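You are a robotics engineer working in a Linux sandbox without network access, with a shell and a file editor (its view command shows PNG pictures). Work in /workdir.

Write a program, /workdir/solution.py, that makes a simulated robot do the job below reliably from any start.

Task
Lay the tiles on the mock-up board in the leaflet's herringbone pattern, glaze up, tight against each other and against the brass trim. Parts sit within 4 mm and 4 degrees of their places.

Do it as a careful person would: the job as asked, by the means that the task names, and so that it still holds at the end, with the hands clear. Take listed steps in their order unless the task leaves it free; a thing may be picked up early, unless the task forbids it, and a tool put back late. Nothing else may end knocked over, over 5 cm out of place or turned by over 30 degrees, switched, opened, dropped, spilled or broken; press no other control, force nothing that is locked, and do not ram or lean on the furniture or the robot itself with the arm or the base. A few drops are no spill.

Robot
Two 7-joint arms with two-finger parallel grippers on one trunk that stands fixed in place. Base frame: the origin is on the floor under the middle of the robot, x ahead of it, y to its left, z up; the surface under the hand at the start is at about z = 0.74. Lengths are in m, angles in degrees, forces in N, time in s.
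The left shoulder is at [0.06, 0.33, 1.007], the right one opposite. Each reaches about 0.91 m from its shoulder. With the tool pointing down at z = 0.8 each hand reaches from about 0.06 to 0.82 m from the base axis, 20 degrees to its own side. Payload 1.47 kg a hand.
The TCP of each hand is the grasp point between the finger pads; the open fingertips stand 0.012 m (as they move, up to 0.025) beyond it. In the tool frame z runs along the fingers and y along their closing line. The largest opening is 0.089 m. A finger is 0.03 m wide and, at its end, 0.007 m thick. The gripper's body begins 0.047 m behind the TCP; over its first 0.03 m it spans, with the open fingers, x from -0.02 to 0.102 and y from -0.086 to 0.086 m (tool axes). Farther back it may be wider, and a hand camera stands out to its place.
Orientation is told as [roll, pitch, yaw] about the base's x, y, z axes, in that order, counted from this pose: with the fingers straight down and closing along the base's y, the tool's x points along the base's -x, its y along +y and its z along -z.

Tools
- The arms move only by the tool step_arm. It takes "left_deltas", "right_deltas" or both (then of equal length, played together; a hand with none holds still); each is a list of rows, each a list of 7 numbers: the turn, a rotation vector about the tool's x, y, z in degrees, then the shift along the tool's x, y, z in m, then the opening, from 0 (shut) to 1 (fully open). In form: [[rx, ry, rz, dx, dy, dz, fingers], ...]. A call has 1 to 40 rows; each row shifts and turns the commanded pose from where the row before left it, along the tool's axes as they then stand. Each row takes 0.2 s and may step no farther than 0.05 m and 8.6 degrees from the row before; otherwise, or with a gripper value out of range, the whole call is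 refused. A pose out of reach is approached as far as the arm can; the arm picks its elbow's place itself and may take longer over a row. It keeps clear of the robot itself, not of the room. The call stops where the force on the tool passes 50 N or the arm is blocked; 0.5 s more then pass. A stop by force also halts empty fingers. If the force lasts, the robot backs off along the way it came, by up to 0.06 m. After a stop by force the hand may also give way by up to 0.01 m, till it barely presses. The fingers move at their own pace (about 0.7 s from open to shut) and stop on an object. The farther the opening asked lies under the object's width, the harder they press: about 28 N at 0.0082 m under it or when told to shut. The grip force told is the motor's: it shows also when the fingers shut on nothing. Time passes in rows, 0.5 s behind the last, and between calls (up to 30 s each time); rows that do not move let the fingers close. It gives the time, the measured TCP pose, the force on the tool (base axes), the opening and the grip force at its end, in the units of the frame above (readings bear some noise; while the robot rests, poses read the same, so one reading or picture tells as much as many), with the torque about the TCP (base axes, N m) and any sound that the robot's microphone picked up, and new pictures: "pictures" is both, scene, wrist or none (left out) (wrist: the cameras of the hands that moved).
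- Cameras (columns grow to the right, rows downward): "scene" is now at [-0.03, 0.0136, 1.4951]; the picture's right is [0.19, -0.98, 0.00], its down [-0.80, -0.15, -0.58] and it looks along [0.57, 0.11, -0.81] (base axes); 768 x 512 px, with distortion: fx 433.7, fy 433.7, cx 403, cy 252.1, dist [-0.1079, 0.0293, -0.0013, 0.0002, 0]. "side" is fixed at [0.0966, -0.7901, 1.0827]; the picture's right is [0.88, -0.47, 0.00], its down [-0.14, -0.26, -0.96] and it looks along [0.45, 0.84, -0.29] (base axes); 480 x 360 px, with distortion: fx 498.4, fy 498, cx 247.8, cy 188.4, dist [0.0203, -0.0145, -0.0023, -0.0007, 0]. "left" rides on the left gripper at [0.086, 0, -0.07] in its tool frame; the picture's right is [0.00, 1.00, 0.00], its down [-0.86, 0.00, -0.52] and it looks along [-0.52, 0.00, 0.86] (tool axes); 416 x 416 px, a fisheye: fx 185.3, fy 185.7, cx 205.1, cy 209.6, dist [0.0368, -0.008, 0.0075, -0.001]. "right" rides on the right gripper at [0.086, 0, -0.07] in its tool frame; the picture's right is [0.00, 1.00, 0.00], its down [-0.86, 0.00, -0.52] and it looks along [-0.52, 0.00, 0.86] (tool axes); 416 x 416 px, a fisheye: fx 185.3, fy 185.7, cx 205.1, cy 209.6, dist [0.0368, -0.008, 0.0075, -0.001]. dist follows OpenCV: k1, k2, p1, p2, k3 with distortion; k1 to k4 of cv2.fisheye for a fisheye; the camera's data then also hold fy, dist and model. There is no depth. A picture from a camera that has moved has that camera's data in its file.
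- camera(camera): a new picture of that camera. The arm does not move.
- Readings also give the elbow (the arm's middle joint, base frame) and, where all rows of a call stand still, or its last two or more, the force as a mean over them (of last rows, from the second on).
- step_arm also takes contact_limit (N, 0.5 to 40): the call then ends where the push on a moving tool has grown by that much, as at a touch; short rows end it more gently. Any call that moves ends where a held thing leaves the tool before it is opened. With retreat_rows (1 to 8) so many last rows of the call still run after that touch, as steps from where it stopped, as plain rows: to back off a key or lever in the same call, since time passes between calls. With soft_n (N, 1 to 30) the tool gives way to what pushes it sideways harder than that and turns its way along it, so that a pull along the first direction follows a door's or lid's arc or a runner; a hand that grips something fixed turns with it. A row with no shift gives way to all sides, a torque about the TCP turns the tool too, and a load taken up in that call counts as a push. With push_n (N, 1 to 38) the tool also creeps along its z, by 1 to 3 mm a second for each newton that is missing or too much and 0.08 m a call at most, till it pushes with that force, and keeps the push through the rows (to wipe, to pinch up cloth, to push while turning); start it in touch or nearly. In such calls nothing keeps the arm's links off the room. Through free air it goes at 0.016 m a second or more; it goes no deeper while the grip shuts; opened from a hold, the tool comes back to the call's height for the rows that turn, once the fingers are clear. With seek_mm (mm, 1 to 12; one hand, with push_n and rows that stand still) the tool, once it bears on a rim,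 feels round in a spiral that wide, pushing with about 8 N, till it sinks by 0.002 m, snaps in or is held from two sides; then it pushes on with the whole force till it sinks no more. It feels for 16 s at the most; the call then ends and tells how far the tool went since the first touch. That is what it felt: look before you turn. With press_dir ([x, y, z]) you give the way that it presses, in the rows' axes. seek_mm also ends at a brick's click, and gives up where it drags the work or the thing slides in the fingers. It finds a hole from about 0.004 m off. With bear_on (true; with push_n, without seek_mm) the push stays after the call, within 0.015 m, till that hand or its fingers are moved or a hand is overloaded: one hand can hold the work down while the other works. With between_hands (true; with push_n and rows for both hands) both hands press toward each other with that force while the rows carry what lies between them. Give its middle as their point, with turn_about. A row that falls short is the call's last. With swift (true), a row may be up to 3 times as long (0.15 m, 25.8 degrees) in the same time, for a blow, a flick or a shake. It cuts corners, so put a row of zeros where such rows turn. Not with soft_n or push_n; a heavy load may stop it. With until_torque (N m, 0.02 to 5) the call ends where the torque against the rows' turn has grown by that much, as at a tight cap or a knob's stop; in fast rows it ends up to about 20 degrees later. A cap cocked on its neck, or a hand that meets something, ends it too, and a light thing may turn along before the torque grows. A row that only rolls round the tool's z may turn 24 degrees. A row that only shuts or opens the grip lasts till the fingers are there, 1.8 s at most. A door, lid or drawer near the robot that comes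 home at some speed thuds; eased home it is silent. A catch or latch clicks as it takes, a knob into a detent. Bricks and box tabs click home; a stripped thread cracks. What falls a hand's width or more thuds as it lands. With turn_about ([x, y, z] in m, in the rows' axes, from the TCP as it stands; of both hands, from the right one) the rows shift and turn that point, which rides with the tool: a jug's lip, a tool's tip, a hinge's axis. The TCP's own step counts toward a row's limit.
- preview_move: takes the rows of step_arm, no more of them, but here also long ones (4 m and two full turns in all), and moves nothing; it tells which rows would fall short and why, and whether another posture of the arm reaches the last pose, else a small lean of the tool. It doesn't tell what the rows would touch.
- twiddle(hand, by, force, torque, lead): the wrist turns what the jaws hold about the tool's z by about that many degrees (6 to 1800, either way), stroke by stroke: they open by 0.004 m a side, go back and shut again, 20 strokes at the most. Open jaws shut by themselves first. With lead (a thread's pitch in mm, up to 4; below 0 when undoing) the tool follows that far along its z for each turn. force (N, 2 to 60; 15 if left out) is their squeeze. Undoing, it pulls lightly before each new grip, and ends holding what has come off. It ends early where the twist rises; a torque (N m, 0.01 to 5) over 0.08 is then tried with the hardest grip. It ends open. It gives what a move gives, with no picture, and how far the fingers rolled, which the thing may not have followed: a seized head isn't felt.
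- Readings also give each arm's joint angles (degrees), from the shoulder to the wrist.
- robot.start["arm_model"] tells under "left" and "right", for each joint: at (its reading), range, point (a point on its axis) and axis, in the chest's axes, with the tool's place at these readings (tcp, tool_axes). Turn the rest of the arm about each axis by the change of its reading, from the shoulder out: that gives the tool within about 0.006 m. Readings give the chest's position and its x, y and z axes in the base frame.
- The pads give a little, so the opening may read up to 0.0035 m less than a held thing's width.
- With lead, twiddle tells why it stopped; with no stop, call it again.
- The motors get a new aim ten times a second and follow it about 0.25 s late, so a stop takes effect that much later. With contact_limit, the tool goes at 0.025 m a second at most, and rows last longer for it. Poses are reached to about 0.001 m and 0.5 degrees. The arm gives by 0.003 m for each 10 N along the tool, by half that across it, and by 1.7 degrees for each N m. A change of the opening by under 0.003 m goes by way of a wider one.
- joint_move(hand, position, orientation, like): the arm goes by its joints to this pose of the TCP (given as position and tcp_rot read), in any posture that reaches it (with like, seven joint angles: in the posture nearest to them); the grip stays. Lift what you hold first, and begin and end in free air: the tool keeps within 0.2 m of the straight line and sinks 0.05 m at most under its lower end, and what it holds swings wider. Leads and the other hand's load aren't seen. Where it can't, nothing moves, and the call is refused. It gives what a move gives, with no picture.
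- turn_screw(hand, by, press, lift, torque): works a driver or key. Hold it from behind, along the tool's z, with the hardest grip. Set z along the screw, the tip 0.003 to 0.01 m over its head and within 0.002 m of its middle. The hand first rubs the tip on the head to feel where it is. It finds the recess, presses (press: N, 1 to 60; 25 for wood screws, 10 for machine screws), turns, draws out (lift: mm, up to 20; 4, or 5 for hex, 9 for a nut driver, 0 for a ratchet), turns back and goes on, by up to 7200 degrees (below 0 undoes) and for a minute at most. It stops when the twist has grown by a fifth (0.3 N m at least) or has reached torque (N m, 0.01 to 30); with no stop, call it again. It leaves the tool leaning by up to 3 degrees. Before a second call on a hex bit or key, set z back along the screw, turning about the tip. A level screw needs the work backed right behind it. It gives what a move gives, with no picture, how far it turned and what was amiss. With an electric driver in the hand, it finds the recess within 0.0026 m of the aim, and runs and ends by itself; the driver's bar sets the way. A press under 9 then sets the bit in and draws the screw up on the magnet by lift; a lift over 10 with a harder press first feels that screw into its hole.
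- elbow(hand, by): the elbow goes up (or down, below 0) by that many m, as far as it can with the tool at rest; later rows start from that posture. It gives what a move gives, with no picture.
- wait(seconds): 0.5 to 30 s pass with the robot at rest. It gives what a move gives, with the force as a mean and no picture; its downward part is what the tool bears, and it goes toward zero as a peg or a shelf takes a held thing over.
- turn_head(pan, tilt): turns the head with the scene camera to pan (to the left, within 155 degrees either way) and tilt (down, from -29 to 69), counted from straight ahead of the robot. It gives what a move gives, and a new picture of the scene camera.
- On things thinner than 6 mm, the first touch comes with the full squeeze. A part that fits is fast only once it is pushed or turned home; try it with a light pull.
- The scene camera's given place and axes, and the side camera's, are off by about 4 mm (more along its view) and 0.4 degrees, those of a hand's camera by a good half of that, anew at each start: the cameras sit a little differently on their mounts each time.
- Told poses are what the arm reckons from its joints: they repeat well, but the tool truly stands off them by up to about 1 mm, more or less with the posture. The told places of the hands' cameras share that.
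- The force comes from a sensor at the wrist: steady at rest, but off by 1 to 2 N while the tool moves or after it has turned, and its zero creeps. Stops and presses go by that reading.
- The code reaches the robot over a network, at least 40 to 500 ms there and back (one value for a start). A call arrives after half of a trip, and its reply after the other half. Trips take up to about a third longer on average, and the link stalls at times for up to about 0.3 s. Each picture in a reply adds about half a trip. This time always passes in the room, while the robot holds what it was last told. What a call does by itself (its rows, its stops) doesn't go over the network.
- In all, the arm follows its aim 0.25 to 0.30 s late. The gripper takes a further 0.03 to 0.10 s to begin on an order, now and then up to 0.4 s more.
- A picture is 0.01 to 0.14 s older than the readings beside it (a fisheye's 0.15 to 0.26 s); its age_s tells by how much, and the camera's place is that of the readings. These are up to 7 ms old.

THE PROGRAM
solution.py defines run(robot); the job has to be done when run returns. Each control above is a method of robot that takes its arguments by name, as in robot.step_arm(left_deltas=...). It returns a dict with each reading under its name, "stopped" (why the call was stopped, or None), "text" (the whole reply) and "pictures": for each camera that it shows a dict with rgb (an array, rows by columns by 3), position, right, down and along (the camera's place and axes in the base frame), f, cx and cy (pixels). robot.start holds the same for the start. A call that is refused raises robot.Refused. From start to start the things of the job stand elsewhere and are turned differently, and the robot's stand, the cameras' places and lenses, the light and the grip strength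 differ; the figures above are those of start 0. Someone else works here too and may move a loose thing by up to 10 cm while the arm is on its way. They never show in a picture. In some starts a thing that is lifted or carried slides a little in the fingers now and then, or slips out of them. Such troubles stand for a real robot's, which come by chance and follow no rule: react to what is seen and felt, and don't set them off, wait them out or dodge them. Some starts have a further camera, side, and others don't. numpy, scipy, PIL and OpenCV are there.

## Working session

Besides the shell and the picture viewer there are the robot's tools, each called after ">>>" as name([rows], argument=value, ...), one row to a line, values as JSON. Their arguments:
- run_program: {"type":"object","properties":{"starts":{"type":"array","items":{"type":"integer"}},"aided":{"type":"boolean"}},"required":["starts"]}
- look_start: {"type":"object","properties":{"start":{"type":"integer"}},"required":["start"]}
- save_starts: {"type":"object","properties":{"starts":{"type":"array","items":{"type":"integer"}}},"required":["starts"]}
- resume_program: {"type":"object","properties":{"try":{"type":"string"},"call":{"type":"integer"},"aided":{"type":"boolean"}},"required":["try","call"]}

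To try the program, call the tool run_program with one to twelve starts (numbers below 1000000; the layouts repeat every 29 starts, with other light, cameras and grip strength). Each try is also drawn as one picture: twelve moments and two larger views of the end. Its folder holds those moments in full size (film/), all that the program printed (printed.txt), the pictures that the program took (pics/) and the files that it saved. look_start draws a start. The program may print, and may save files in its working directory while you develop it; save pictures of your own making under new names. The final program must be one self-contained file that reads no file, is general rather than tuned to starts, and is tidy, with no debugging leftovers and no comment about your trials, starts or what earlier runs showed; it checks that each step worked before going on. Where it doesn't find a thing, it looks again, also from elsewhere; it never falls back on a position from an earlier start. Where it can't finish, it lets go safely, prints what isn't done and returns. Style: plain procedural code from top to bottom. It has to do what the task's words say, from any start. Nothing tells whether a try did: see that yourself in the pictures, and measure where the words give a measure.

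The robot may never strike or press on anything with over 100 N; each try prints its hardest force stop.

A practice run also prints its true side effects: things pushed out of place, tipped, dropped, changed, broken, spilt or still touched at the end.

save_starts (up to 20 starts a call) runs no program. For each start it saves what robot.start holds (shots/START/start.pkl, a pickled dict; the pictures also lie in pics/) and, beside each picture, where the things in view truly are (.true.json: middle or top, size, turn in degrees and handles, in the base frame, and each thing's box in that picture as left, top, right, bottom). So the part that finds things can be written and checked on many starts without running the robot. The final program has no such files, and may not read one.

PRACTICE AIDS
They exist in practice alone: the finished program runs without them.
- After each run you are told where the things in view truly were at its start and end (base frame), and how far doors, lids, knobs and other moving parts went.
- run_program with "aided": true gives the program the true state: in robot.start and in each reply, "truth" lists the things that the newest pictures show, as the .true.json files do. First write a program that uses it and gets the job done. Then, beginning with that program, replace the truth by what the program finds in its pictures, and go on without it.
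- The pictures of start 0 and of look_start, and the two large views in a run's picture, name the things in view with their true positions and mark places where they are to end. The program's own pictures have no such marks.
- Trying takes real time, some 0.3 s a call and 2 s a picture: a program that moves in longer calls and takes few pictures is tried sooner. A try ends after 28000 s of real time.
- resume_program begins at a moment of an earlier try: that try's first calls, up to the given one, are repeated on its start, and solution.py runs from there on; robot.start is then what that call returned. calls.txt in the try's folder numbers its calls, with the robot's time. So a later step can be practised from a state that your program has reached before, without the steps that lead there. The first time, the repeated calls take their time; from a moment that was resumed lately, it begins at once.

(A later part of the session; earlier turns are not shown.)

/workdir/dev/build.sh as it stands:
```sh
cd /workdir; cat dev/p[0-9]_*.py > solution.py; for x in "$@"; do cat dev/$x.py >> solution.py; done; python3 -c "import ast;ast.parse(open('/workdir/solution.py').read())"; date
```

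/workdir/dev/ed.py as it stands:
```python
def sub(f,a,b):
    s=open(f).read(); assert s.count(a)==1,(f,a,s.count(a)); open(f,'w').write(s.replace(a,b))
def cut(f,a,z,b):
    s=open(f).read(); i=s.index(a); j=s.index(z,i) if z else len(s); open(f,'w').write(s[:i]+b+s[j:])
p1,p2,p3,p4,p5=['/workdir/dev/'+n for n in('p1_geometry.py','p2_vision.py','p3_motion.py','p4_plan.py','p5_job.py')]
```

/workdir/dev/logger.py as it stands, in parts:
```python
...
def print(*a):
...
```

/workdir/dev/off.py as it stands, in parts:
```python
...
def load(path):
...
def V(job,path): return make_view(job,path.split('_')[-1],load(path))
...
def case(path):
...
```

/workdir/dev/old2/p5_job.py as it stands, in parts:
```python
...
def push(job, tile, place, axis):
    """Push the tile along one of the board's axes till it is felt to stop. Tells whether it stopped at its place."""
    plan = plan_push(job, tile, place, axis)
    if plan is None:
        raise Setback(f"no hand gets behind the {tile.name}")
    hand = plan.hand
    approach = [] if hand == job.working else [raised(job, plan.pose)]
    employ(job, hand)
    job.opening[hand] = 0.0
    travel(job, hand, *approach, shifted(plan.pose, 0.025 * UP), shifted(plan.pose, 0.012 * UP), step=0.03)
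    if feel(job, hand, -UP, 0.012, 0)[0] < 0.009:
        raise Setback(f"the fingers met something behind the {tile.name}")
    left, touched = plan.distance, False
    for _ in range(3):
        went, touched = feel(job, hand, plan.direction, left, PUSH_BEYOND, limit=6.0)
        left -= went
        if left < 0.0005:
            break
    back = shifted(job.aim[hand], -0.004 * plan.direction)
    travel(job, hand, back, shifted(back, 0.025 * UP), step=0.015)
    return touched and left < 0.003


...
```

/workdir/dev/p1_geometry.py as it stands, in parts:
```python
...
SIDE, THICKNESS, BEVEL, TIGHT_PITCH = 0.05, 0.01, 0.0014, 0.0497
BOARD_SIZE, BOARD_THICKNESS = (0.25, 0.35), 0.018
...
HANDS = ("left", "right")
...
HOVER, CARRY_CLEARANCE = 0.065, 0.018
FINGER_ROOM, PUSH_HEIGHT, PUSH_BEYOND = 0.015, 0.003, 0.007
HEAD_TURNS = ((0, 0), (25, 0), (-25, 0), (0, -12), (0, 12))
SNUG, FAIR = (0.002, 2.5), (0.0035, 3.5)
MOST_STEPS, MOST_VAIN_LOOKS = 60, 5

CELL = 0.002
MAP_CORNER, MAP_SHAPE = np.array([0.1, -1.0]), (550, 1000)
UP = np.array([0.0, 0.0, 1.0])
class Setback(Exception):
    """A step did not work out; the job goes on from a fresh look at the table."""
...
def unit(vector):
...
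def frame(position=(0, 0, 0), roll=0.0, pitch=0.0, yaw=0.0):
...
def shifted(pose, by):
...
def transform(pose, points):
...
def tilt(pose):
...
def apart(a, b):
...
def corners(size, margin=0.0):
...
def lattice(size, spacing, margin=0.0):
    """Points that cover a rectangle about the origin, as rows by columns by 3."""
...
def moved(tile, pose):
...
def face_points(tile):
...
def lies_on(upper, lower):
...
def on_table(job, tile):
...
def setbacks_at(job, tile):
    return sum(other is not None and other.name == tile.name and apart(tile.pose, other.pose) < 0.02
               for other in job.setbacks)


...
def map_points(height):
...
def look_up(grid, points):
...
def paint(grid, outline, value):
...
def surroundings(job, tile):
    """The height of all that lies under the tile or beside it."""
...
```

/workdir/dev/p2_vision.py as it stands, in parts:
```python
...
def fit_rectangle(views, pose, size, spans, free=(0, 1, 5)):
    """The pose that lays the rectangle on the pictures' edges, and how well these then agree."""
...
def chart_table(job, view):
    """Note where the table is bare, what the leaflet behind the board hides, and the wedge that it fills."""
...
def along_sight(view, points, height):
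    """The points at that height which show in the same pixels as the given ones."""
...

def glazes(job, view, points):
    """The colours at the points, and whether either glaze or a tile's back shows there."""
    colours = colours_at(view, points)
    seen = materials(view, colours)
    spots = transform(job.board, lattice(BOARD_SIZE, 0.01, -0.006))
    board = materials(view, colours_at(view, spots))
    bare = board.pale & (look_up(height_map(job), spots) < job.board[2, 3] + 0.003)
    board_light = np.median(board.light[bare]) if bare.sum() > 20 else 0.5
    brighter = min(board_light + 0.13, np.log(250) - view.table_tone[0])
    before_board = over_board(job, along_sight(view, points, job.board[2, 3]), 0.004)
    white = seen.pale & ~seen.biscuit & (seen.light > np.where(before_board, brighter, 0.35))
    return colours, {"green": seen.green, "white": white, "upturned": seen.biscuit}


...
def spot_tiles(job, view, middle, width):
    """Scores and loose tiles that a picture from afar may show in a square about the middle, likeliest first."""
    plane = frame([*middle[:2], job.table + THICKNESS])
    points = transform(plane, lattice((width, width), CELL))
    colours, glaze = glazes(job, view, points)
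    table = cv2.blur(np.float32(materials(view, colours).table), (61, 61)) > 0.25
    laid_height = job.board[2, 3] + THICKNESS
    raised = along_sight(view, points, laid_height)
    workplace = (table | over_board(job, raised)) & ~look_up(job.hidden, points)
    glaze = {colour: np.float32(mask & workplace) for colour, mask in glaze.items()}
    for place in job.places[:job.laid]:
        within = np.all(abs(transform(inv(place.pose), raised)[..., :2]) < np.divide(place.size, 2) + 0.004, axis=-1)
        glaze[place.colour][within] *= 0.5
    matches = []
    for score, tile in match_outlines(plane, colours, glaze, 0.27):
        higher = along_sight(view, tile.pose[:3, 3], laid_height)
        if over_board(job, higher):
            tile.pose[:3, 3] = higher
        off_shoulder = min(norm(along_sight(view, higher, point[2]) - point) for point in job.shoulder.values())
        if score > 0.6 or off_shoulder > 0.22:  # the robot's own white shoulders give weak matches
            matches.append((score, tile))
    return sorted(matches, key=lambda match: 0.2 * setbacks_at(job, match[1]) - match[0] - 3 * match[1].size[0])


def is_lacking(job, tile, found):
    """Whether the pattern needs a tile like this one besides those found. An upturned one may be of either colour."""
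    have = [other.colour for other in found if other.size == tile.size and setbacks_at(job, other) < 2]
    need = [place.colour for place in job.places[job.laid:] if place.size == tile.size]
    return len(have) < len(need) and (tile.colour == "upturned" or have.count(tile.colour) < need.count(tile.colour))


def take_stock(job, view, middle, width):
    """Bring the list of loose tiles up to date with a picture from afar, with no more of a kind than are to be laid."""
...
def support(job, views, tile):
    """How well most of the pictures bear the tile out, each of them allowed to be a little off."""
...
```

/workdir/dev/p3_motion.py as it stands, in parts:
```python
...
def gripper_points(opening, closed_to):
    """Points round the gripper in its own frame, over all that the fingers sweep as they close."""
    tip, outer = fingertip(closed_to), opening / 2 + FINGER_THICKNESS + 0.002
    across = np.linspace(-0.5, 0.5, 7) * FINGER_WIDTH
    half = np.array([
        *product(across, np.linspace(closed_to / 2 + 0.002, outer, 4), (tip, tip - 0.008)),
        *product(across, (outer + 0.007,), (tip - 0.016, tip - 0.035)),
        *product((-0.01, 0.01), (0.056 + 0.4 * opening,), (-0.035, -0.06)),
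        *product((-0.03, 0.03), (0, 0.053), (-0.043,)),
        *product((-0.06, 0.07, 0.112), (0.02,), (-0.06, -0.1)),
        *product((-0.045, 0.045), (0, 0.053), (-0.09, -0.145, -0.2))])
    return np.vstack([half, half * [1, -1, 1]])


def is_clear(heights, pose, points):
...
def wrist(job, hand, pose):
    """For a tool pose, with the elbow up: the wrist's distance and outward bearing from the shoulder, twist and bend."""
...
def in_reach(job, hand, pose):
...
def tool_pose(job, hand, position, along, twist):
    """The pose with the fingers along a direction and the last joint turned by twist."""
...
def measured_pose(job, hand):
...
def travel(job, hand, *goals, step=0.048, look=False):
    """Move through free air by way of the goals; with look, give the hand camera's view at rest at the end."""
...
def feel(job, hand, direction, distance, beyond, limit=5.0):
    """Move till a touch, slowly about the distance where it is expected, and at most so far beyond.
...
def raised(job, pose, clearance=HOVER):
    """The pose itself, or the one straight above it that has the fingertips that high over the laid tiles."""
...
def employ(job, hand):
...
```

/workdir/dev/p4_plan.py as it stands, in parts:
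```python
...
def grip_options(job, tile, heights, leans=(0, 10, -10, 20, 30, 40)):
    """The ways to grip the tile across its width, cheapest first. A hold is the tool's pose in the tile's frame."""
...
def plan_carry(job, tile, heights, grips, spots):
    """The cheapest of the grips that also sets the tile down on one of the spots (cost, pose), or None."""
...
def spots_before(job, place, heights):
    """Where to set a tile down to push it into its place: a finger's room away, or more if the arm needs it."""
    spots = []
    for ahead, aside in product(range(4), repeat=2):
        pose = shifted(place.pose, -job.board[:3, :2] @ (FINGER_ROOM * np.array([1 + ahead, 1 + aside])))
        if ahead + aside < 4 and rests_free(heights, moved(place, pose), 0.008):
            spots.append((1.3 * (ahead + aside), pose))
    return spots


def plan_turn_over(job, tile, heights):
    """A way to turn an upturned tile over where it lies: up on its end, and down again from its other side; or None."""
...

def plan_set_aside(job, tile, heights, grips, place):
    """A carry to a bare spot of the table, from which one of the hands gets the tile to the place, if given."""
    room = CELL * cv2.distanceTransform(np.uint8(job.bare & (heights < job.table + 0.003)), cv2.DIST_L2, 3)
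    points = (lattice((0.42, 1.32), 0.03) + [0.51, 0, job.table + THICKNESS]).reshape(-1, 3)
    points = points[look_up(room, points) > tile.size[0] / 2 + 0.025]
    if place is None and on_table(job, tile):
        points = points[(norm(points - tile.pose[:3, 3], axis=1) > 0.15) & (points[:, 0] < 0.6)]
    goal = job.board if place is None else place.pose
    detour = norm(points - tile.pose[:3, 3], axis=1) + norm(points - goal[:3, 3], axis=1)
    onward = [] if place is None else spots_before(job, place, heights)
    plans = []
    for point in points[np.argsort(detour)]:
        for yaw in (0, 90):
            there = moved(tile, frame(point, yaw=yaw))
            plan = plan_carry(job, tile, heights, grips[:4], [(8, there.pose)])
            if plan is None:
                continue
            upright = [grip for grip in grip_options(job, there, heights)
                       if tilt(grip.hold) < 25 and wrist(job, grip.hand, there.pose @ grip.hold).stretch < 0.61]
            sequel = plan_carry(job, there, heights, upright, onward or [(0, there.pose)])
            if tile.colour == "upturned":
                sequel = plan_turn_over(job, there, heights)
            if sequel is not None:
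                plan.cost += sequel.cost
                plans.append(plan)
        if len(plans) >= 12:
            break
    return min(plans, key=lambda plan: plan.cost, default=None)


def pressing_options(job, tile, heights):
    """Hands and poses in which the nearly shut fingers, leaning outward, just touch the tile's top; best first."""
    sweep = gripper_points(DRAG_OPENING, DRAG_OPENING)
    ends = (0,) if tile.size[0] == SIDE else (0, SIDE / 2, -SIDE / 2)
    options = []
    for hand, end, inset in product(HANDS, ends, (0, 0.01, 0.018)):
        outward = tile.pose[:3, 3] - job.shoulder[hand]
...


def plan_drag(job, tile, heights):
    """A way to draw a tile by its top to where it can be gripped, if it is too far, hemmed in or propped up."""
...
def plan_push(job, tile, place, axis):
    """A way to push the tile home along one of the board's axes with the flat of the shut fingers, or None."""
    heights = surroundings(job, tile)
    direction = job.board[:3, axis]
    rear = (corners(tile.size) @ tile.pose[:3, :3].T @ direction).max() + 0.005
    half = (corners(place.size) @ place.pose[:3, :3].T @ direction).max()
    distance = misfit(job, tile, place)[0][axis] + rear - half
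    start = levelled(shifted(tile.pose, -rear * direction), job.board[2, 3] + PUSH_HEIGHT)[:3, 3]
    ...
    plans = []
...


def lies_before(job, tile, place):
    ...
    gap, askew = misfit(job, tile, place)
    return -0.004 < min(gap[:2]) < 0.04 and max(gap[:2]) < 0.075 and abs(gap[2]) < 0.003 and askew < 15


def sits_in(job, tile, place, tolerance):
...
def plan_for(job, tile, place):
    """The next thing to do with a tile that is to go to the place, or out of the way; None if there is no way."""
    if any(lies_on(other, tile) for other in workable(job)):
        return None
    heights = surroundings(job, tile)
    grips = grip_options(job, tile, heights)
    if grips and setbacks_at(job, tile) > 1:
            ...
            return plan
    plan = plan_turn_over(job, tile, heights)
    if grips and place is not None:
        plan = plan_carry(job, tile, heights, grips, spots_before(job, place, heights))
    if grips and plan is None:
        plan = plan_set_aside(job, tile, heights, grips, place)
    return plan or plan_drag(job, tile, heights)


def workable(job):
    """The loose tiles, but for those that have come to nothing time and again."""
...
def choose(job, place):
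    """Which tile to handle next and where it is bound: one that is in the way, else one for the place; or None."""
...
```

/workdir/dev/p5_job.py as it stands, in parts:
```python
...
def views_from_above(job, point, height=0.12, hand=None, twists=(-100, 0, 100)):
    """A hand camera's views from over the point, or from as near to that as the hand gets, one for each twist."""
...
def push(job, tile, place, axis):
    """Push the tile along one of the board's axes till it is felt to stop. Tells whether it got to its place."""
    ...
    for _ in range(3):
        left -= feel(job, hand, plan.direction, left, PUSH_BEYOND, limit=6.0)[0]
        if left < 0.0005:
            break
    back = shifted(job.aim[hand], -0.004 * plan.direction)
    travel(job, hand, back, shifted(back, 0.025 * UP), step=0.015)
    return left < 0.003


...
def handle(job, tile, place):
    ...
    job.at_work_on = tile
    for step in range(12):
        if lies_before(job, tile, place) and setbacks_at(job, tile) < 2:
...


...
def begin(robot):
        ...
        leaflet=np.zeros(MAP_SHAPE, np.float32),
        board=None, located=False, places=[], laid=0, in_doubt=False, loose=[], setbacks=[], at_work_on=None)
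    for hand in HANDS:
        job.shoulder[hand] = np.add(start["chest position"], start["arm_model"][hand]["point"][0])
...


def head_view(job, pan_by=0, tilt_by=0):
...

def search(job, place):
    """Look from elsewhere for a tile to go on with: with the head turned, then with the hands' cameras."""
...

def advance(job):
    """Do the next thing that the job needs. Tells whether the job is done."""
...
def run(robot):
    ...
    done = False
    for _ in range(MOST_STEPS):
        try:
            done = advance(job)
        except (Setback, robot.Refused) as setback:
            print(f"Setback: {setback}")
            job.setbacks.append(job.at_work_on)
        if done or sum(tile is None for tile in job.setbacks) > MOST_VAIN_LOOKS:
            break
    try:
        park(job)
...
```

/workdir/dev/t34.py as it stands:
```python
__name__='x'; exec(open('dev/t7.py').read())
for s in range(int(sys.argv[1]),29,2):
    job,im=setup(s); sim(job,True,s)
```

```bash
cd /workdir && python3 - <<'E'
exec(open('dev/ed.py').read())
sub(p1,'FINGER_ROOM, PUSH_HEIGHT, PUSH_BEYOND = 0.015,','FINGER_ROOM, PUSH_HEIGHT, PUSH_BEYOND = 0.021,')
sub(p4,'(FINGER_ROOM * np.array([1 + ahead, 1 + aside]))','(FINGER_ROOM + 0.014 * np.array([ahead, aside]))')
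sub(p4,'-0.004 < min(gap[:2]) < 0.04 and max(gap[:2]) < 0.075','-0.004 < min(gap[:2]) < 0.045 and max(gap[:2]) < 0.078')
sub(p3,'''        *product(across, np.linspace(closed_to / 2 + 0.002, outer, 4), (tip, tip - 0.008)),
''','''        *product(across, np.linspace(closed_to / 2 + 0.002, outer, 4), (tip,)),
        *product(across, np.linspace(closed_to / 2 + 0.002, outer + 0.004, 4), (tip - 0.007,)),
''')
sub(p5,'''        left -= feel(job, hand, plan.direction, left, PUSH_BEYOND, limit=6.0)[0]
        if left < 0.0005:
            break
''','''        went, touched = feel(job, hand, plan.direction, left, PUSH_BEYOND, limit=6.0)
        left -= went
        if left < 0.0005:
            break
    job.in_doubt |= not touched
''')
sub(p5,'    return left < 0.003\n','    return touched and left < 0.003\n')
cut(p5,'def search(','def advance(','''def tip_over(job, point):
    """Pass the shut fingers slowly over the point, above all that lies flat, so that a tile on its edge lies down."""
    hand = min(HANDS, key=lambda name: norm(point - job.shoulder[name]))
    outward = unit((point - job.board[:3, 3]) * [1, 1, 0])
    direction = transform(frame(yaw=(0, 60, -60)[len(job.setbacks) % 3]), outward)
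    start = raised(job, tool_pose(job, hand, point - 0.07 * direction, -UP, 0), 0.007)
    sweep = gripper_points(0, 0)
    if all(in_reach(job, hand, pose) and is_clear(job.leaflet, pose, sweep)
           for pose in (start, shifted(start, 0.09 * direction))):
        employ(job, hand)
        job.opening[hand] = 0.0
        travel(job, hand, shifted(start, 0.09 * UP))
        if not feel(job, hand, -UP, 0.09, 0)[1]:
            feel(job, hand, direction, 0.09, 0)
        travel(job, hand, shifted(job.aim[hand], 0.09 * UP), step=0.02)


def search(job, place):
    """Look from elsewhere for a tile to go on with: with the head turned, then with the hands' cameras."""
    for turn in HEAD_TURNS[1:]:
        take_stock(job, head_view(job, *turn), job.board[:3, 3], 1.6)
        choice = choose(job, place)
        if choice is not None:
            return choice
    standing = spot_standing(job, head_view(job))
    if standing is not None:
        tip_over(job, standing)
    for aside, ahead in product((0.35, 0, -0.35), (-0.25, 0.05)):
        point = transform(job.board, [ahead, aside, 0])
        take_stock(job, views_from_above(job, point, 0.22, twists=(0,))[0], point, 0.6)
        choice = choose(job, place)
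        if choice is not None:
            return choice
    raise Setback("no tile to go on with is in sight and within reach")


def laid_tile(job, views, place):
    """The tile in or about the place, or None. Joints between like tiles are faint, so its glaze alone will do."""
    tile = moved(place, fit_rectangle(views, place.pose, place.face, (6, 4, 3))[0])
    riding = moved(place, fit_rectangle(views, tile.pose, place.face, (7, 4, 3), range(6))[0])
    if tilt(riding.pose) > 9 and support(job, views, riding) > support(job, views, tile) + 0.2:
        return riding
    glazed = np.any([glazes(job, view, face_points(tile))[1][tile.colour] for view in views], axis=0)
    return tile if glazed.mean() > 0.92 or support(job, views, tile) > 0.5 else None


def review(job):
    """Check the laid tiles from above and push back what has crept out. Tells whether all sat in their places.

    If a tile is missing or rides on a neighbour, it counts as loose again, and so do those laid after it.
    """
    overviews = views_from_above(job, job.board[:3, 3], 0.17)
    sound = True
    for index, place in enumerate(job.places[:job.laid]):
        tile = laid_tile(job, overviews, place)
        if tile is None or not sits_in(job, tile, place, SNUG):
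            tile = laid_tile(job, views_from_above(job, place.pose[:3, 3]), place)
        if tile is None or tilt(tile.pose) > 1:
            job.loose += [moved(each, each.pose) for each in (tile, *job.places[index + 1:job.laid]) if each is not None]
            job.laid = index
            raise Setback(f"a laid {place.name} has left its place")
        sound &= sits_in(job, tile, place, FAIR)
        for axis in (0, 1):
            if not sits_in(job, tile, place, SNUG) and plan_push(job, tile, place, axis) is not None:
                push(job, tile, place, axis)
    job.in_doubt = False
    return sound


''')
sub(p2,'''        off_shoulder = min(norm(along_sight(view, higher, point[2]) - point) for point in job.shoulder.values())
        if score > 0.6 or off_shoulder > 0.22:  # the robot's own white shoulders give weak matches
''','''        if score > 0.6 or not by_shoulder(job, view, higher):
''')
sub(p2,'def glazes(','''def by_shoulder(job, view, points):
    """Whether the picture may have one of the robot's own white shoulders in front of the points."""
    return np.any([norm(along_sight(view, points, shoulder[2]) - shoulder, axis=-1) < 0.21
                   for shoulder in job.shoulder.values()], axis=0)


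def glazes(''')
sub(p2,'def is_lacking(','''def spot_standing(job, view):
    """The middle of a small thing amid the table that is no known tile, such as a tile on its edge; or None."""
    points = map_points(job.table)
    known = np.float32(job.bare)
    for pose, size in [(job.board, BOARD_SIZE), *((tile.pose, tile.size) for tile in workable(job))]:
        paint(known, along_sight(view, transform(pose, corners(size, 0.02)), job.table), 1)
    amid = cv2.blur(known, (81, 81)) > np.where(by_shoulder(job, view, points), 0.8, 0.7)
    share = cv2.GaussianBlur(np.float32((known == 0) & amid & ~job.hidden), (0, 0), 10)
    cell = np.unravel_index(share.argmax(), MAP_SHAPE)
    return along_sight(view, points[cell], job.table + SIDE / 2) if share[cell] > 0.14 else None


def is_lacking(''')
E
cat > dev/t36.py <<'E'
exec(open('dev/off.py').read())
import os
for r in sorted(glob.glob('runs/01[1-4]*')):
    job,views,args,c=case(sorted(glob.glob(r+'/case*.pkl'))[-1])
    F=sorted(glob.glob(r+'/pics/*_scene.png'),key=lambda f:int(os.path.basename(f).split('_')[0]))
    a0=load(F[0][:-4])['along']; f=[f for f in F if norm(load(f[:-4])['along']-a0)<.01][-1]
    job.laid=min(job.laid,12); job.loose=[]
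    v=V(job,f[:-4]); chart_table(job,v); job.laid=13 if r.endswith('79') else 15; take_stock(job,v,job.board[:3,3],1.4)
    print(r,len(job.loose),spot_standing(job,v))
    if r.endswith('79'): cv2.imwrite('pics/z.png',np.vstack([cv2.resize(v.lens['rgb'][:,:,::-1],(1000,667)),cv2.cvtColor(np.uint8(job.bare*255)[::-1,::-1],8)]))
E
python3 dev/t36.py;  for i in 0 1; do OMP_NUM_THREADS=1 python3 dev/t34.py $i & done | sort -n; wait
```

```text
runs/011_start19 0 None
runs/011_start28 0 None
runs/011_start4 0 [ 0.4709 -0.5547  0.7651]
runs/011_start6 0 None
runs/012_start59 0 None
runs/012_start68 0 None
runs/012_start69 0 None
runs/012_start70 0 None
runs/012_start71 0 None
runs/012_start72 0 None
runs/012_start73 0 [0.6682 0.5281 0.7649]
runs/012_start74 0 None
runs/012_start75 0 None
runs/013_start76 0 None
runs/013_start80 0 None
runs/014_start78 0 [0.0957 0.9654 0.7653]
runs/014_start79 1 [ 0.4013 -0.3731  0.7649]
runs/014_start80 0 None
runs/014_start81 0 None
0 15 (drag l15) 0.2s
1 15  0.1s
2 15 (drag l45) 0.1s
3 15 (drag l30) 0.4s
4 15 (drag l55) 0.3s
5 15 (drag r30) 0.2s
6 15 (drag l30) (drag l55) 0.2s
7 15  0.1s
8 15 (drag l30) 0.2s
9 15  0.1s
10 15  0.1s
11 15  0.1s
12 15 (drag r30) (drag l15) 0.1s
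13 15  0.1s
14 15 (drag l30) 0.2s
15 15 (drag l30) 0.1s
16 15 (drag r15) 0.1s
17 15  0.1s
18 15 (drag l30) 0.2s
19 15 (drag l15) (drag l55) 0.3s
20 15  0.1s
21 15 (drag l30) 0.2s
22 15 (drag r30) 0.1s
23 15 (drag l30) 0.2s
24 15 (drag l15) (drag l30) 0.2s
25 15 (drag l30) (drag l15) 0.2s
26 15 (drag l30) (drag r30) 0.3s
27 15 (drag l15) 0.2s
28 15 (drag r45) (ASIDE l) (drag l15) 0.4s
```

View /workdir/pics/z.png

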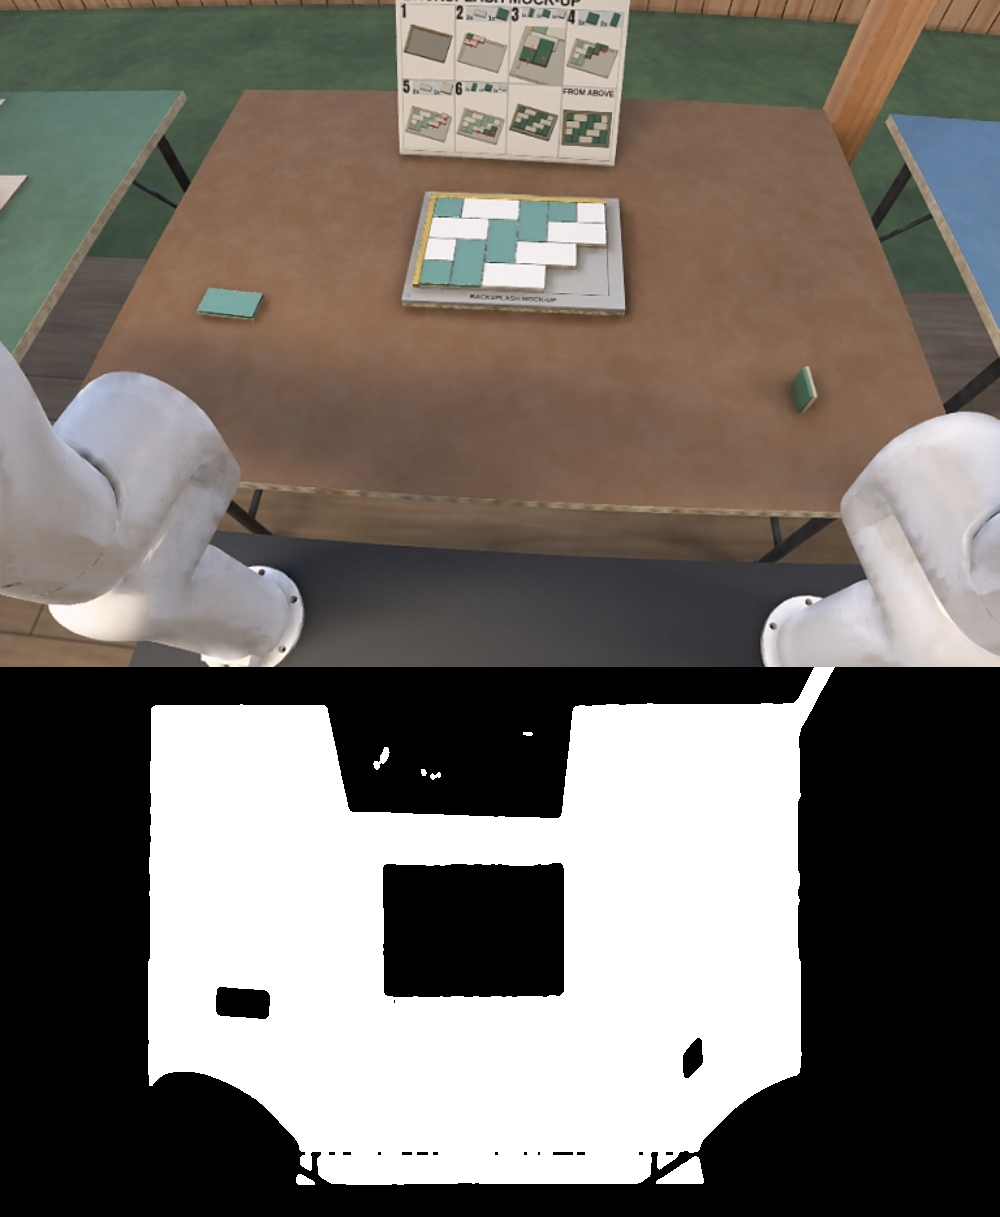

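```bash
cd /workdir && python3 - <<'E'
exec(open('dev/ed.py').read())
sub(p2,'''    amid = cv2.blur(known, (81, 81)) > np.where(by_shoulder(job, view, points), 0.8, 0.7)
    share = cv2.GaussianBlur(np.float32((known == 0) & amid & ~job.hidden), (0, 0), 10)''','''    amid = cv2.blur(known, (81, 81)) > np.where(by_shoulder(job, view, points), 0.8, 0.7)
    odd = (known == 0) & amid & ~job.hidden & (points[..., 0] > 0.25)
    share = cv2.GaussianBlur(np.float32(odd), (0, 0), 10)''')
E
cat > dev/mkrestore.py <<'E'
import sys,pickle,base64,zlib
J=pickle.load(open(sys.argv[1],'rb'))['job']
for k in('bare','hidden'): J.pop(k)
open('/workdir/dev/restore.py','w').write(f'''

def begin(robot):
    import pickle,base64,zlib
    job=SimpleNamespace(**pickle.loads(zlib.decompress(base64.b64decode({base64.b64encode(zlib.compress(pickle.dumps(J)))!r}))))
    job.robot=robot; job.reply=robot.start; job.bare=np.ones(MAP_SHAPE,bool); job.hidden=np.zeros(MAP_SHAPE,bool); job.leaflet=np.zeros(MAP_SHAPE,np.float32)
    for h in HANDS: job.aim[h]=measured_pose(job,h)
    {sys.argv[2] if len(sys.argv)>2 else ''}
    return job
''')
E
python3 dev/mkrestore.py runs/014_start81/case033.pkl; bash dev/build.sh logger restore; grep -n -m1 -B32 "no tile to go" runs/014_start79/log.txt | grep -E "take_stock|confirm" | cut -c1-100 | head -3; ls runs/014_start79/case*.pkl | tail -1
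```

```text
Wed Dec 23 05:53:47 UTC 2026
663-[1213.8] confirm_tile: #44 green tile [0.523, 0.5075, 0.7499] yaw 86.4 tilt 0.0 | true green b d
665-[1220.5] take_stock: laid 13 loose 1 strays [] COUNT ['green tile [0.5218, 0.5085, 0.7499] yaw 8
667-[1220.5] take_stock: laid 13 loose 1 strays [] COUNT ['green tile [0.5224, 0.5085, 0.7499] yaw 8
runs/014_start79/case044.pkl
```

>>> resume_program(try="014_start81", call=408, aided=true)

```text
start 81: the program ran to its end; ended at 1385 s after 55 calls; force stops 0; side effects: none; picture: runs/016_start81/film.png
truly, at the start (base frame, m): green half tile middle [0.667, -0.342, 0.745], turned 32.0 degrees; white backsplash tile middle [0.657, 0.408, 0.745], turned -80.0 degrees; white backsplash tile middle [0.794, -0.061, 0.745], turned -37.0 degrees; white half tile middle [0.396, 0.019, 0.745], turned -31.0 degrees; green half tile middle [0.752, 0.41, 0.745], turned -99.0 degrees; green backsplash tile middle [0.434, 0.589, 0.745], turned 14.0 degrees; green backsplash tile middle [0.682, -0.111, 0.745], turned -84.0 degrees; green backsplash tile middle [0.285, 0.373, 0.745], turned -168.0 degrees; green half tile middle [0.449, 0.48, 0.745], turned -120.0 degrees; white half tile middle [0.683, -0.238, 0.745], turned -102.0 degrees; white backsplash tile middle [0.573, -0.099, 0.745], turned -97.0 degrees; white backsplash tile middle [0.822, 0.574, 0.745], turned 136.0 degrees; white backsplash tile middle [0.561, 0.397, 0.745], turned -88.0 degrees; green half tile middle [0.487, -0.177, 0.745], turned -81.0 degrees; green backsplash tile middle [0.691, 0.548, 0.745], turned -136.0 degrees
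truly, at the end (base frame, m): green half tile middle [0.685, 0.077, 0.763], turned 0.0 degrees; white backsplash tile middle [0.685, 0.201, 0.763], turned -90.0 degrees; white backsplash tile middle [0.636, 0.051, 0.763], turned 90.0 degrees; white half tile middle [0.586, 0.276, 0.763], turned 0.0 degrees; green half tile middle [0.536, 0.276, 0.763], turned 180.0 degrees; green backsplash tile middle [0.561, 0.226, 0.763], turned 0.0 degrees; green backsplash tile middle [0.611, 0.176, 0.763], turned 0.0 degrees; green backsplash tile middle [0.56, 0.027, 0.763], turned 180.0 degrees; green half tile middle [0.685, 0.276, 0.763], turned -90.0 degrees; white half tile middle [0.685, 0.027, 0.763], turned -90.0 degrees; white backsplash tile middle [0.636, 0.251, 0.763], turned -90.0 degrees; white backsplash tile middle [0.586, 0.101, 0.763], turned 90.0 degrees; white backsplash tile middle [0.536, 0.151, 0.763], turned -90.0 degrees; green half tile middle [0.536, 0.077, 0.763], turned -90.0 degrees; green backsplash tile middle [0.66, 0.126, 0.763], turned -180.0 degrees
All 15 tiles are laid and checked.
```

```bash
cd /workdir && grep -v "play:" runs/016_start81/log.txt | cut -c1-190 | sed 's/COUNT.*//' | grep -v "laid_tile.*tilt 0" | head -16; python3 dev/mkrestore.py runs/014_start81/case036.pkl "job.working='right'"; bash dev/build.sh logger restore; grep " 122[01]\.[0-9] s" runs/014_start79/calls.txt
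```

```text
[1226.2] take_stock: laid 13 loose 2 strays ['green half tile [0.5303, 0.0566, 0.7681] yaw -0.1 tilt 0.0'] cpu 2.1
[1226.2] choose: green half tile [0.5303, 0.0566, 0.7681] yaw -0.1 tilt 0.0 
[1235.8] confirm_tile: #0 green half tile [0.5299, 0.0564, 0.7681] yaw 0.6 tilt 0.0 | true green h d=[-0.1, 0.4, 0.1] yaw -90.0 tilt 0 a=0.94 off 1 gap [6.5, 19.7, 0.0]
[1235.8] plan_push:   left lean 0 dist 0.025
[1240.3] feel:   dir [-0.0, -0.0, -1.0] left 1.1 False
[1244.6] feel:   dir [-0.0, 1.0, 0.0] left -1.6 True
[1246.5] plan_push:   left lean 0 dist 0.011
[1252.1] feel:   dir [-0.0, -0.0, -1.0] left 1.0 False
[1255.1] feel:   dir [1.0, 0.0, 0.0] left -1.0 True
[1258.6] confirm_tile: #1 green half tile [0.5367, 0.0758, 0.7681] yaw 0.3 tilt 0.0 | true green h d=[0.7, -0.2, 0.1] yaw -90.0 tilt 0 a=0.72 off 1 gap [-0.4, 0.3, 0.0]
[1266.3] take_stock: laid 14 loose 1 strays [] cpu 2.0
[1282.7] choose: green tile [0.2848, 0.3721, 0.7501] yaw 12.5 tilt 0.0 
[1287.4] confirm_tile: #2 green tile [0.2856, 0.3727, 0.7501] yaw 12.0 tilt 0.0 | true green b d=[0.6, -0.3, 0.1] yaw -168.0 tilt 0 a=0.96 off 1
[1287.4] carry: left lean 10 open 0.07 spot [0.54  0.005 0.768] cost 2.6
[1292.0] feel:   dir [-0.0, -0.0, -1.0] left -0.1 False
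[] fit_rectangle: in hand [ 2.4 -0.   0.1] 2.0 deg, agree 0.88
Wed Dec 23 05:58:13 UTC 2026
427 1220.5 s joint_move
```

>>> resume_program(try="014_start81", call=418, aided=true)

```text
start 81: the program ran to its end; ended at 11883 s after 4346 calls; force stops 0; side effects: none; picture: runs/017_start81/film.png
truly, at the start (base frame, m): green half tile middle [0.667, -0.342, 0.745], turned 32.0 degrees; white backsplash tile middle [0.657, 0.408, 0.745], turned -80.0 degrees; white backsplash tile middle [0.794, -0.061, 0.745], turned -37.0 degrees; white half tile middle [0.396, 0.019, 0.745], turned -31.0 degrees; green half tile middle [0.752, 0.41, 0.745], turned -99.0 degrees; green backsplash tile middle [0.434, 0.589, 0.745], turned 14.0 degrees; green backsplash tile middle [0.682, -0.111, 0.745], turned -84.0 degrees; green backsplash tile middle [0.285, 0.373, 0.745], turned -168.0 degrees; green half tile middle [0.449, 0.48, 0.745], turned -120.0 degrees; white half tile middle [0.683, -0.238, 0.745], turned -102.0 degrees; white backsplash tile middle [0.573, -0.099, 0.745], turned -97.0 degrees; white backsplash tile middle [0.822, 0.574, 0.745], turned 136.0 degrees; white backsplash tile middle [0.561, 0.397, 0.745], turned -88.0 degrees; green half tile middle [0.487, -0.177, 0.745], turned -81.0 degrees; green backsplash tile middle [0.691, 0.548, 0.745], turned -136.0 degrees
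truly, at the end (base frame, m): green half tile middle [0.685, 0.076, 0.763], turned 0.0 degrees; white backsplash tile middle [0.685, 0.201, 0.763], turned -90.0 degrees; white backsplash tile middle [0.636, 0.051, 0.763], turned 90.0 degrees; white half tile middle [0.586, 0.276, 0.763], turned 0.0 degrees; green half tile middle [0.536, 0.276, 0.763], turned 180.0 degrees; green backsplash tile middle [0.56, 0.226, 0.763], turned 0.0 degrees; green backsplash tile middle [0.611, 0.176, 0.763], turned 0.0 degrees; green backsplash tile middle [0.285, 0.373, 0.745], turned -168.0 degrees; green half tile middle [0.685, 0.276, 0.763], turned -90.0 degrees; white half tile middle [0.685, 0.027, 0.763], turned -90.0 degrees; white backsplash tile middle [0.636, 0.251, 0.763], turned -90.0 degrees; white backsplash tile middle [0.48, -0.24, 0.745], turned 0.0 degrees; white backsplash tile middle [0.42, -0.089, 0.745], turned -90.0 degrees; green half tile middle [0.545, 0.076, 0.763], turned -90.0 degrees; green backsplash tile middle [0.66, 0.126, 0.763], turned -180.0 degrees
ck: the white tile is getting no nearer to its place
Setback: the white tile is getting no nearer to its place
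Setback: the white tile is getting no nearer to its place
Setback: the white tile is getting no nearer to its place
Setback: the white tile is getting no nearer to its place
Setback: the white tile is getting no nearer to its place
Setback: the white tile is getting no nearer to its place
Setback: the white tile is getting no nearer to its place
Setback: the white tile is getting no nearer to its place
Setback: the white tile is getting no nearer to its place
Setback: the white tile is getting no nearer to its place
Setback: the white tile is getting no nearer to its place
Setback: the white tile is getting no nearer to its place
Setback: the white tile is getting no nearer to its place
Setback: the white tile is getting no nearer to its place
Setback: the white tile is getting no nearer to its place
Setback: the white tile is getting no nearer to its place
Setback: the white tile is getting no nearer to its place
Setback: the white tile is getting no nearer to its place
Setback: the white tile is getting no nearer to its place
Setback: the white tile is getting no nearer to its place
Setback: the white tile is getting no nearer to its place
Setback: the white tile is getting no nearer to its place
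Setback: the white tile is getting no nearer to its place
Setback: the white tile is getting no nearer to its place
Setback: the white tile is getting no nearer to its place
Setback: the white tile is getting no nearer to its place
Setback: the white tile is getting no nearer to its place
Setback: the white tile is getting no nearer to its place
Setback: the white tile is getting no nearer to its place
Setback: the white tile is getting no nearer to its place
Setback: the white tile is getting no nearer to its place
Setback: the white tile is getting no nearer to its place
Setback: the white tile is getting no nearer to its place
Setback: the white tile is getting no nearer to its place
Setback: the white tile is getting no nearer to its place
Setback: the white tile is getting no nearer to its place
Setback: the white tile is getting no nearer to its place
Setback: the white tile is getting no nearer to its place
Setback: the white tile is getting no nearer to its place
Setback: the white tile is getting no nearer to its place
Setback: the white tile is getting no nearer to its place
Not done: 4 of 15 tiles are not laid, and the rest may not be tight.
```

```bash
cd /workdir; grep -v -E "play:|feel:|in hand" runs/017_start81/log.txt | cut -c1-230 | sed 's/COUNT.*/COUNT/; s/ tile//g' | grep -v "laid_tile.*tilt 0" | head -46
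```

```text
[1254.5] take_stock: laid 13 loose 2 strays ['green half [0.5402, 0.0769, 0.7726] yaw -2.4 tilt 14.9']
[1254.5] choose: green half [0.5402, 0.0769, 0.7726] yaw -2.4 tilt 14.9 
[1265.5] confirm_tile: #1 None
[1288.7] measure_tile: #2 green half [0.5397, 0.0761, 0.772] yaw -0.5 tilt 15.3 | true green h d=[-4.0, -0.9, 4.2] yaw -90.0 tilt 0 a=0.64 off 1 gap [-3.4, 0.0, -3.9] cpu 3.4
[1288.7] carry: left lean 5 open 0.07 spot [0.515 0.055 0.768] cost 5.8
Setback: the fingers did not close on the green half
[1311.3] take_stock: laid 13 loose 2 strays ['green half [0.5397, 0.0761, 0.772] yaw -0.5 tilt 15.3']
[1311.3] choose: green half [0.5397, 0.0761, 0.772] yaw -0.5 tilt 15.3 
[1320.5] confirm_tile: #3 None
[1331.8] measure_tile: #4 None cpu 3.1
Setback: the green half is not where it was
[1342.1] take_stock: laid 13 loose 2 strays ['green half [0.5372, 0.078, 0.7681] yaw 0.9 tilt 0.0']
[1342.1] choose: green half [0.5372, 0.078, 0.7681] yaw 0.9 tilt 0.0 
[1351.7] confirm_tile: #5 None
[1362.9] measure_tile: #6 None cpu 3.7
Setback: the green half is not where it was
[1373.9] take_stock: laid 13 loose 2 strays []
[1389.6] laid_tile: white gap [0.7, 0.6] 0.1 a=0.90 | true white b d=[-0.7, -0.6, -1.2] yaw 90.0 tilt 15
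[1399.8] laid_tile: white gap [0.6, 0.3] 0.2 a=0.94 | true white b d=[-0.7, -0.2, -0.8] yaw 90.0 tilt 15
Setback: a laid white has left its place
[1408.2] take_stock: laid 11 loose 4 strays ['white [0.5854, 0.1008, 0.7731] yaw 90.2 tilt 13.0', 'white [0.5363, 0.1507, 0.7681] yaw 90.0 tilt 0.0']
[1408.2] choose: white [0.5854, 0.1008, 0.7731] yaw 90.2 tilt 13.0 ASIDE
[1417.2] confirm_tile: #7 None
[1428.5] measure_tile: #8 white [0.5858, 0.1008, 0.7732] yaw 89.7 tilt 12.8 | true white b d=[-0.3, -0.2, -0.7] yaw 90.0 tilt 15 a=0.90 off 0 gap [0.1, 0.2, -5.1] cpu 4.1
[1428.5] drag: left lean 15 open 0.015 spot [ 0.585 -0.089  0.75 ] cost 31.9
[1449.0] confirm_tile: #9 None
[1471.2] measure_tile: #10 white [0.5841, -0.0271, 0.7673] yaw 89.7 tilt 23.3 | true white b d=[0.1, -0.1, -0.3] yaw 90.0 tilt 22 a=0.94 off 62 cpu 5.1
[1485.0] take_stock: laid 11 loose 4 strays ['white [0.5363, 0.1507, 0.7681] yaw 90.0 tilt 0.0', 'white [0.5841, -0.0271, 0.7673] yaw 89.7 tilt 23.3']
[1485.0] choose: white [0.5841, -0.0271, 0.7673] yaw 89.7 tilt 23.3 ASIDE
[1494.9] confirm_tile: #11 None
[1504.7] measure_tile: #12 white [0.5842, -0.0264, 0.7679] yaw 89.6 tilt 21.8 | true white b d=[0.2, 0.5, 0.2] yaw 90.0 tilt 22 a=0.94 off 1 cpu 4.7
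[1504.7] carry: right lean 22 open 0.07 spot [ 0.63 -0.15  0.75] cost 9.7
[1526.9] confirm_tile: #13 white [0.6309, -0.1502, 0.7501] yaw 90.1 tilt 0.0 | true white b d=[-0.1, 0.8, 0.1] yaw 90.0 tilt 0 a=0.93 off 1
[1534.6] take_stock: laid 11 loose 4 strays ['white [0.5363, 0.1507, 0.7681] yaw 90.0 tilt 0.0']
[1534.6] choose: white [0.5363, 0.1507, 0.7681] yaw 90.0 tilt 0.0 
[1543.5] confirm_tile: #14 white [0.5345, 0.1512, 0.7681] yaw 90.0 tilt 0.0 | true white b d=[-0.5, 0.2, 0.1] yaw -90.0 tilt 0 a=0.97 off 2 gap [51.5, -50.2, 0.0]
[1543.5] carry: left lean 40 open 0.07 spot [0.39 0.18 0.75] cost 13.0
[1559.6] confirm_tile: #15 white [0.3889, 0.181, 0.7501] yaw 90.2 tilt 0.0 | true white b d=[-1.1, 0.0, 0.1] yaw -90.0 tilt 0 a=0.93 off 2
[1559.6] carry: left lean 0 open 0.07 spot [0.39 0.15 0.75] cost 8.3
[1576.2] confirm_tile: #15 white [0.3895, 0.1503, 0.7501] yaw 90.1 tilt 0.0 | true white b d=[0.5, 0.3, 0.1] yaw -90.0 tilt 0 a=0.93 off 1
[1576.2] carry: left lean 0 open 0.07 spot [0.39 0.15 0.75] cost 8.0
[1591.9] confirm_tile: #16 white [0.3884, 0.1516, 0.7501] yaw 90.0 tilt 0.0 | true white b d=[-1.6, 2.6, 0.1] yaw -90.0 tilt 0 a=0.66 off 2
[1591.9] carry: left lean 0 open 0.07 spot [0.39 0.15 0.75] cost 8.0
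[1607.5] confirm_tile: #17 white [0.3886, 0.1486, 0.7501] yaw 89.9 tilt 0.0 | true white b d=[-0.4, 0.6, 0.1] yaw -90.0 tilt 0 a=0.95 off 2
[1607.5] carry: left lean 0 open 0.07 spot [0.39 0.15 0.75] cost 8.0
[1623.0] confirm_tile: #18 white [0.3893, 0.1491, 0.7501] yaw 90.0 tilt 0.0 | true white b d=[-0.7, 0.1, 0.1] yaw -90.0 tilt 0 a=0.94 off 1
```

```bash
cd /workdir && rm -rf runs/017_start81/pics && ls runs/017_start81/case*.pkl | tail -n +20 | xargs rm -f; python3 - <<'E'
exec(open('dev/ed.py').read())
sub(p1,'MOST_STEPS, MOST_VAIN_LOOKS = 60, 5','MOST_SECONDS, MOST_FRESH_STARTS = 3600, 5')
sub(p1,'''    return sum(other is not None and other.name == tile.name and apart(tile.pose, other.pose) < 0.02
               for other in job.setbacks)''','''    return sum(other.name == tile.name and apart(tile.pose, other.pose) < 0.02 for other in job.setbacks)''')
sub(p4,'''    plan = plan_turn_over(job, tile, heights)
    if grips and place is not None:
        plan = plan_carry(job, tile, heights, grips, spots_before(job, place, heights))
    if grips and plan is None:
        plan = plan_set_aside(job, tile, heights, grips, place)
    return plan or plan_drag(job, tile, heights)''','''    return (plan_turn_over(job, tile, heights) or plan_carry(job, tile, heights, grips, spots)
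            or plan_set_aside(job, tile, heights, grips, spots) or plan_drag(job, tile, heights))''')
sub(p4,'''    if any(lies_on(other, tile) for other in workable(job)):
        return None
    heights = surroundings(job, tile)
''','''    heights = surroundings(job, tile)
    spots = [] if place is None else spots_before(job, place, heights)
    if any(lies_on(other, tile) for other in workable(job)) or (place is not None and not spots):
        return None
''')
cut(p4,'def plan_set_aside(','def pressing_options(','''def plan_sequel(job, tile, heights, spots):
    """What would follow with ease once the tile lies there: turning it over, or a carry to the spots, if any."""
    if tile.colour == "upturned":
        return plan_turn_over(job, tile, heights)
    easy = [grip for grip in grip_options(job, tile, heights, leans=(0, 10, -10, 20))
            if wrist(job, grip.hand, tile.pose @ grip.hold).stretch < 0.61]
    return plan_carry(job, tile, heights, easy, spots or [(0, tile.pose)])


def plan_set_aside(job, tile, heights, grips, spots):
    """A carry to a bare part of the table, from which one of the hands gets the tile on to the spots, if any."""
    if not grips:
        return None
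    room = CELL * cv2.distanceTransform(np.uint8(job.bare & (heights < job.table + 0.003)), cv2.DIST_L2, 3)
    points = (lattice((0.42, 1.32), 0.03) + [0.51, 0, job.table + THICKNESS]).reshape(-1, 3)
    points = points[look_up(room, points) > tile.size[0] / 2 + 0.025]
    if not spots and on_table(job, tile):
        points = points[(norm(points - tile.pose[:3, 3], axis=1) > 0.15) & (points[:, 0] < 0.6)]
    goal = spots[0][1] if spots else job.board
    detour = norm(points - tile.pose[:3, 3], axis=1) + norm(points - goal[:3, 3], axis=1)
    plans = []
    for point, yaw in product(points[np.argsort(detour)], (0, 90)):
        there = moved(tile, frame(point, yaw=yaw))
        plan = plan_carry(job, tile, heights, grips[:4], [(8, there.pose)])
        sequel = plan and plan_sequel(job, there, heights, spots)
        if sequel:
            plan.cost += sequel.cost
            plans.append(plan)
        if len(plans) >= 12:
            break
    return min(plans, key=lambda plan: plan.cost, default=None)


''')
sub(p5,'''    for _ in range(MOST_STEPS):
        try:
            done = advance(job)
        except (Setback, robot.Refused) as setback:
            print(f"Setback: {setback}")
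            job.setbacks.append(job.at_work_on)
        if done or sum(tile is None for tile in job.setbacks) > MOST_VAIN_LOOKS:
            break
''','''    while not done and job.fresh_starts <= MOST_FRESH_STARTS and job.reply["time_s"] < MOST_SECONDS:
        try:
            done = advance(job)
        except (Setback, robot.Refused) as setback:
            print(f"Setback: {setback}")
            if job.at_work_on is None:  # no tile is to blame, so all of them get another chance
                job.setbacks = []
                job.fresh_starts += 1
            else:
                job.setbacks.append(job.at_work_on)
''')
sub(p5,'(0, 60, -60)[len(job.setbacks) % 3]','(0, 60, -60)[job.fresh_starts % 3]')
sub(p5,'''        board=None, located=False, places=[], laid=0, in_doubt=False, loose=[], setbacks=[], at_work_on=None)''','''        board=None, located=False, places=[], laid=0, in_doubt=False, loose=[],
        at_work_on=None, setbacks=[], fresh_starts=0)''')
sub(p5,'for step in range(12):','for step in range(10):')
sub('dev/logger.py','_N=[0]\n','_N=[0]; MOST_SECONDS=2100\n')
sub('dev/mkrestore.py','    for h in HANDS:','    job.fresh_starts=0; job.setbacks=[t for t in job.setbacks if t is not None]\n    for h in HANDS:')
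E
for i in 0 1; do OMP_NUM_THREADS=1 python3 dev/t34.py $i & done | awk '{print $2}' | sort | uniq -c; wait
python3 dev/mkrestore.py runs/014_start79/case044.pkl "job.working=None"; bash dev/build.sh logger restore
```

```text
     29 15
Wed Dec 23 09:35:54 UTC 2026
```

>>> resume_program(try="014_start79", call=427, aided=true)

```text
start 79: the program ran to its end; ended at 1444 s after 71 calls; force stops 0; side effects: none; picture: runs/018_start79/film.png
truly, at the start (base frame, m): green half tile middle [0.729, -0.315, 0.745], turned -117.0 degrees; white backsplash tile middle [0.705, 0.327, 0.745], turned 90.0 degrees; white backsplash tile middle [0.864, -0.245, 0.745], turned 17.0 degrees; white half tile middle [0.339, -0.138, 0.745], turned 115.0 degrees; green half tile middle [0.818, 0.287, 0.745], turned -95.0 degrees; green backsplash tile middle [0.524, 0.502, 0.745], turned -94.0 degrees; green backsplash tile middle [0.734, -0.205, 0.745], turned -64.0 degrees; green backsplash tile middle [0.437, 0.36, 0.745], turned 97.0 degrees; green half tile middle [0.657, 0.575, 0.745], turned -158.0 degrees; white half tile middle [0.562, -0.288, 0.745], turned 47.0 degrees; white backsplash tile middle [0.567, -0.205, 0.745], turned 171.0 degrees; white backsplash tile middle [0.827, 0.517, 0.745], turned 130.0 degrees; white backsplash tile middle [0.553, 0.342, 0.745], turned -90.0 degrees; green half tile middle [0.398, -0.365, 0.745], turned 176.0 degrees; green backsplash tile middle [0.622, 0.417, 0.745], turned -95.0 degrees
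truly, at the end (base frame, m): green half tile middle [0.586, 0.176, 0.763], turned -90.0 degrees; white backsplash tile middle [0.586, 0.051, 0.763], turned 90.0 degrees; white backsplash tile middle [0.686, -0.048, 0.763], turned 90.0 degrees; white half tile middle [0.636, 0.176, 0.763], turned -180.0 degrees; green half tile middle [0.735, -0.023, 0.763], turned -90.0 degrees; green backsplash tile middle [0.611, -0.073, 0.763], turned 180.0 degrees; green backsplash tile middle [0.71, 0.026, 0.763], turned 0.0 degrees; green backsplash tile middle [0.611, 0.126, 0.763], turned 180.0 degrees; green half tile middle [0.735, 0.176, 0.763], turned -180.0 degrees; white half tile middle [0.735, -0.073, 0.763], turned 90.0 degrees; white backsplash tile middle [0.686, 0.151, 0.763], turned -90.0 degrees; white backsplash tile middle [0.635, 0.002, 0.763], turned 90.0 degrees; white backsplash tile middle [0.735, 0.101, 0.763], turned -90.0 degrees; green half tile middle [0.585, -0.023, 0.763], turned 180.0 degrees; green backsplash tile middle [0.661, 0.076, 0.763], turned 0.0 degrees
All 15 tiles are laid and checked.
```

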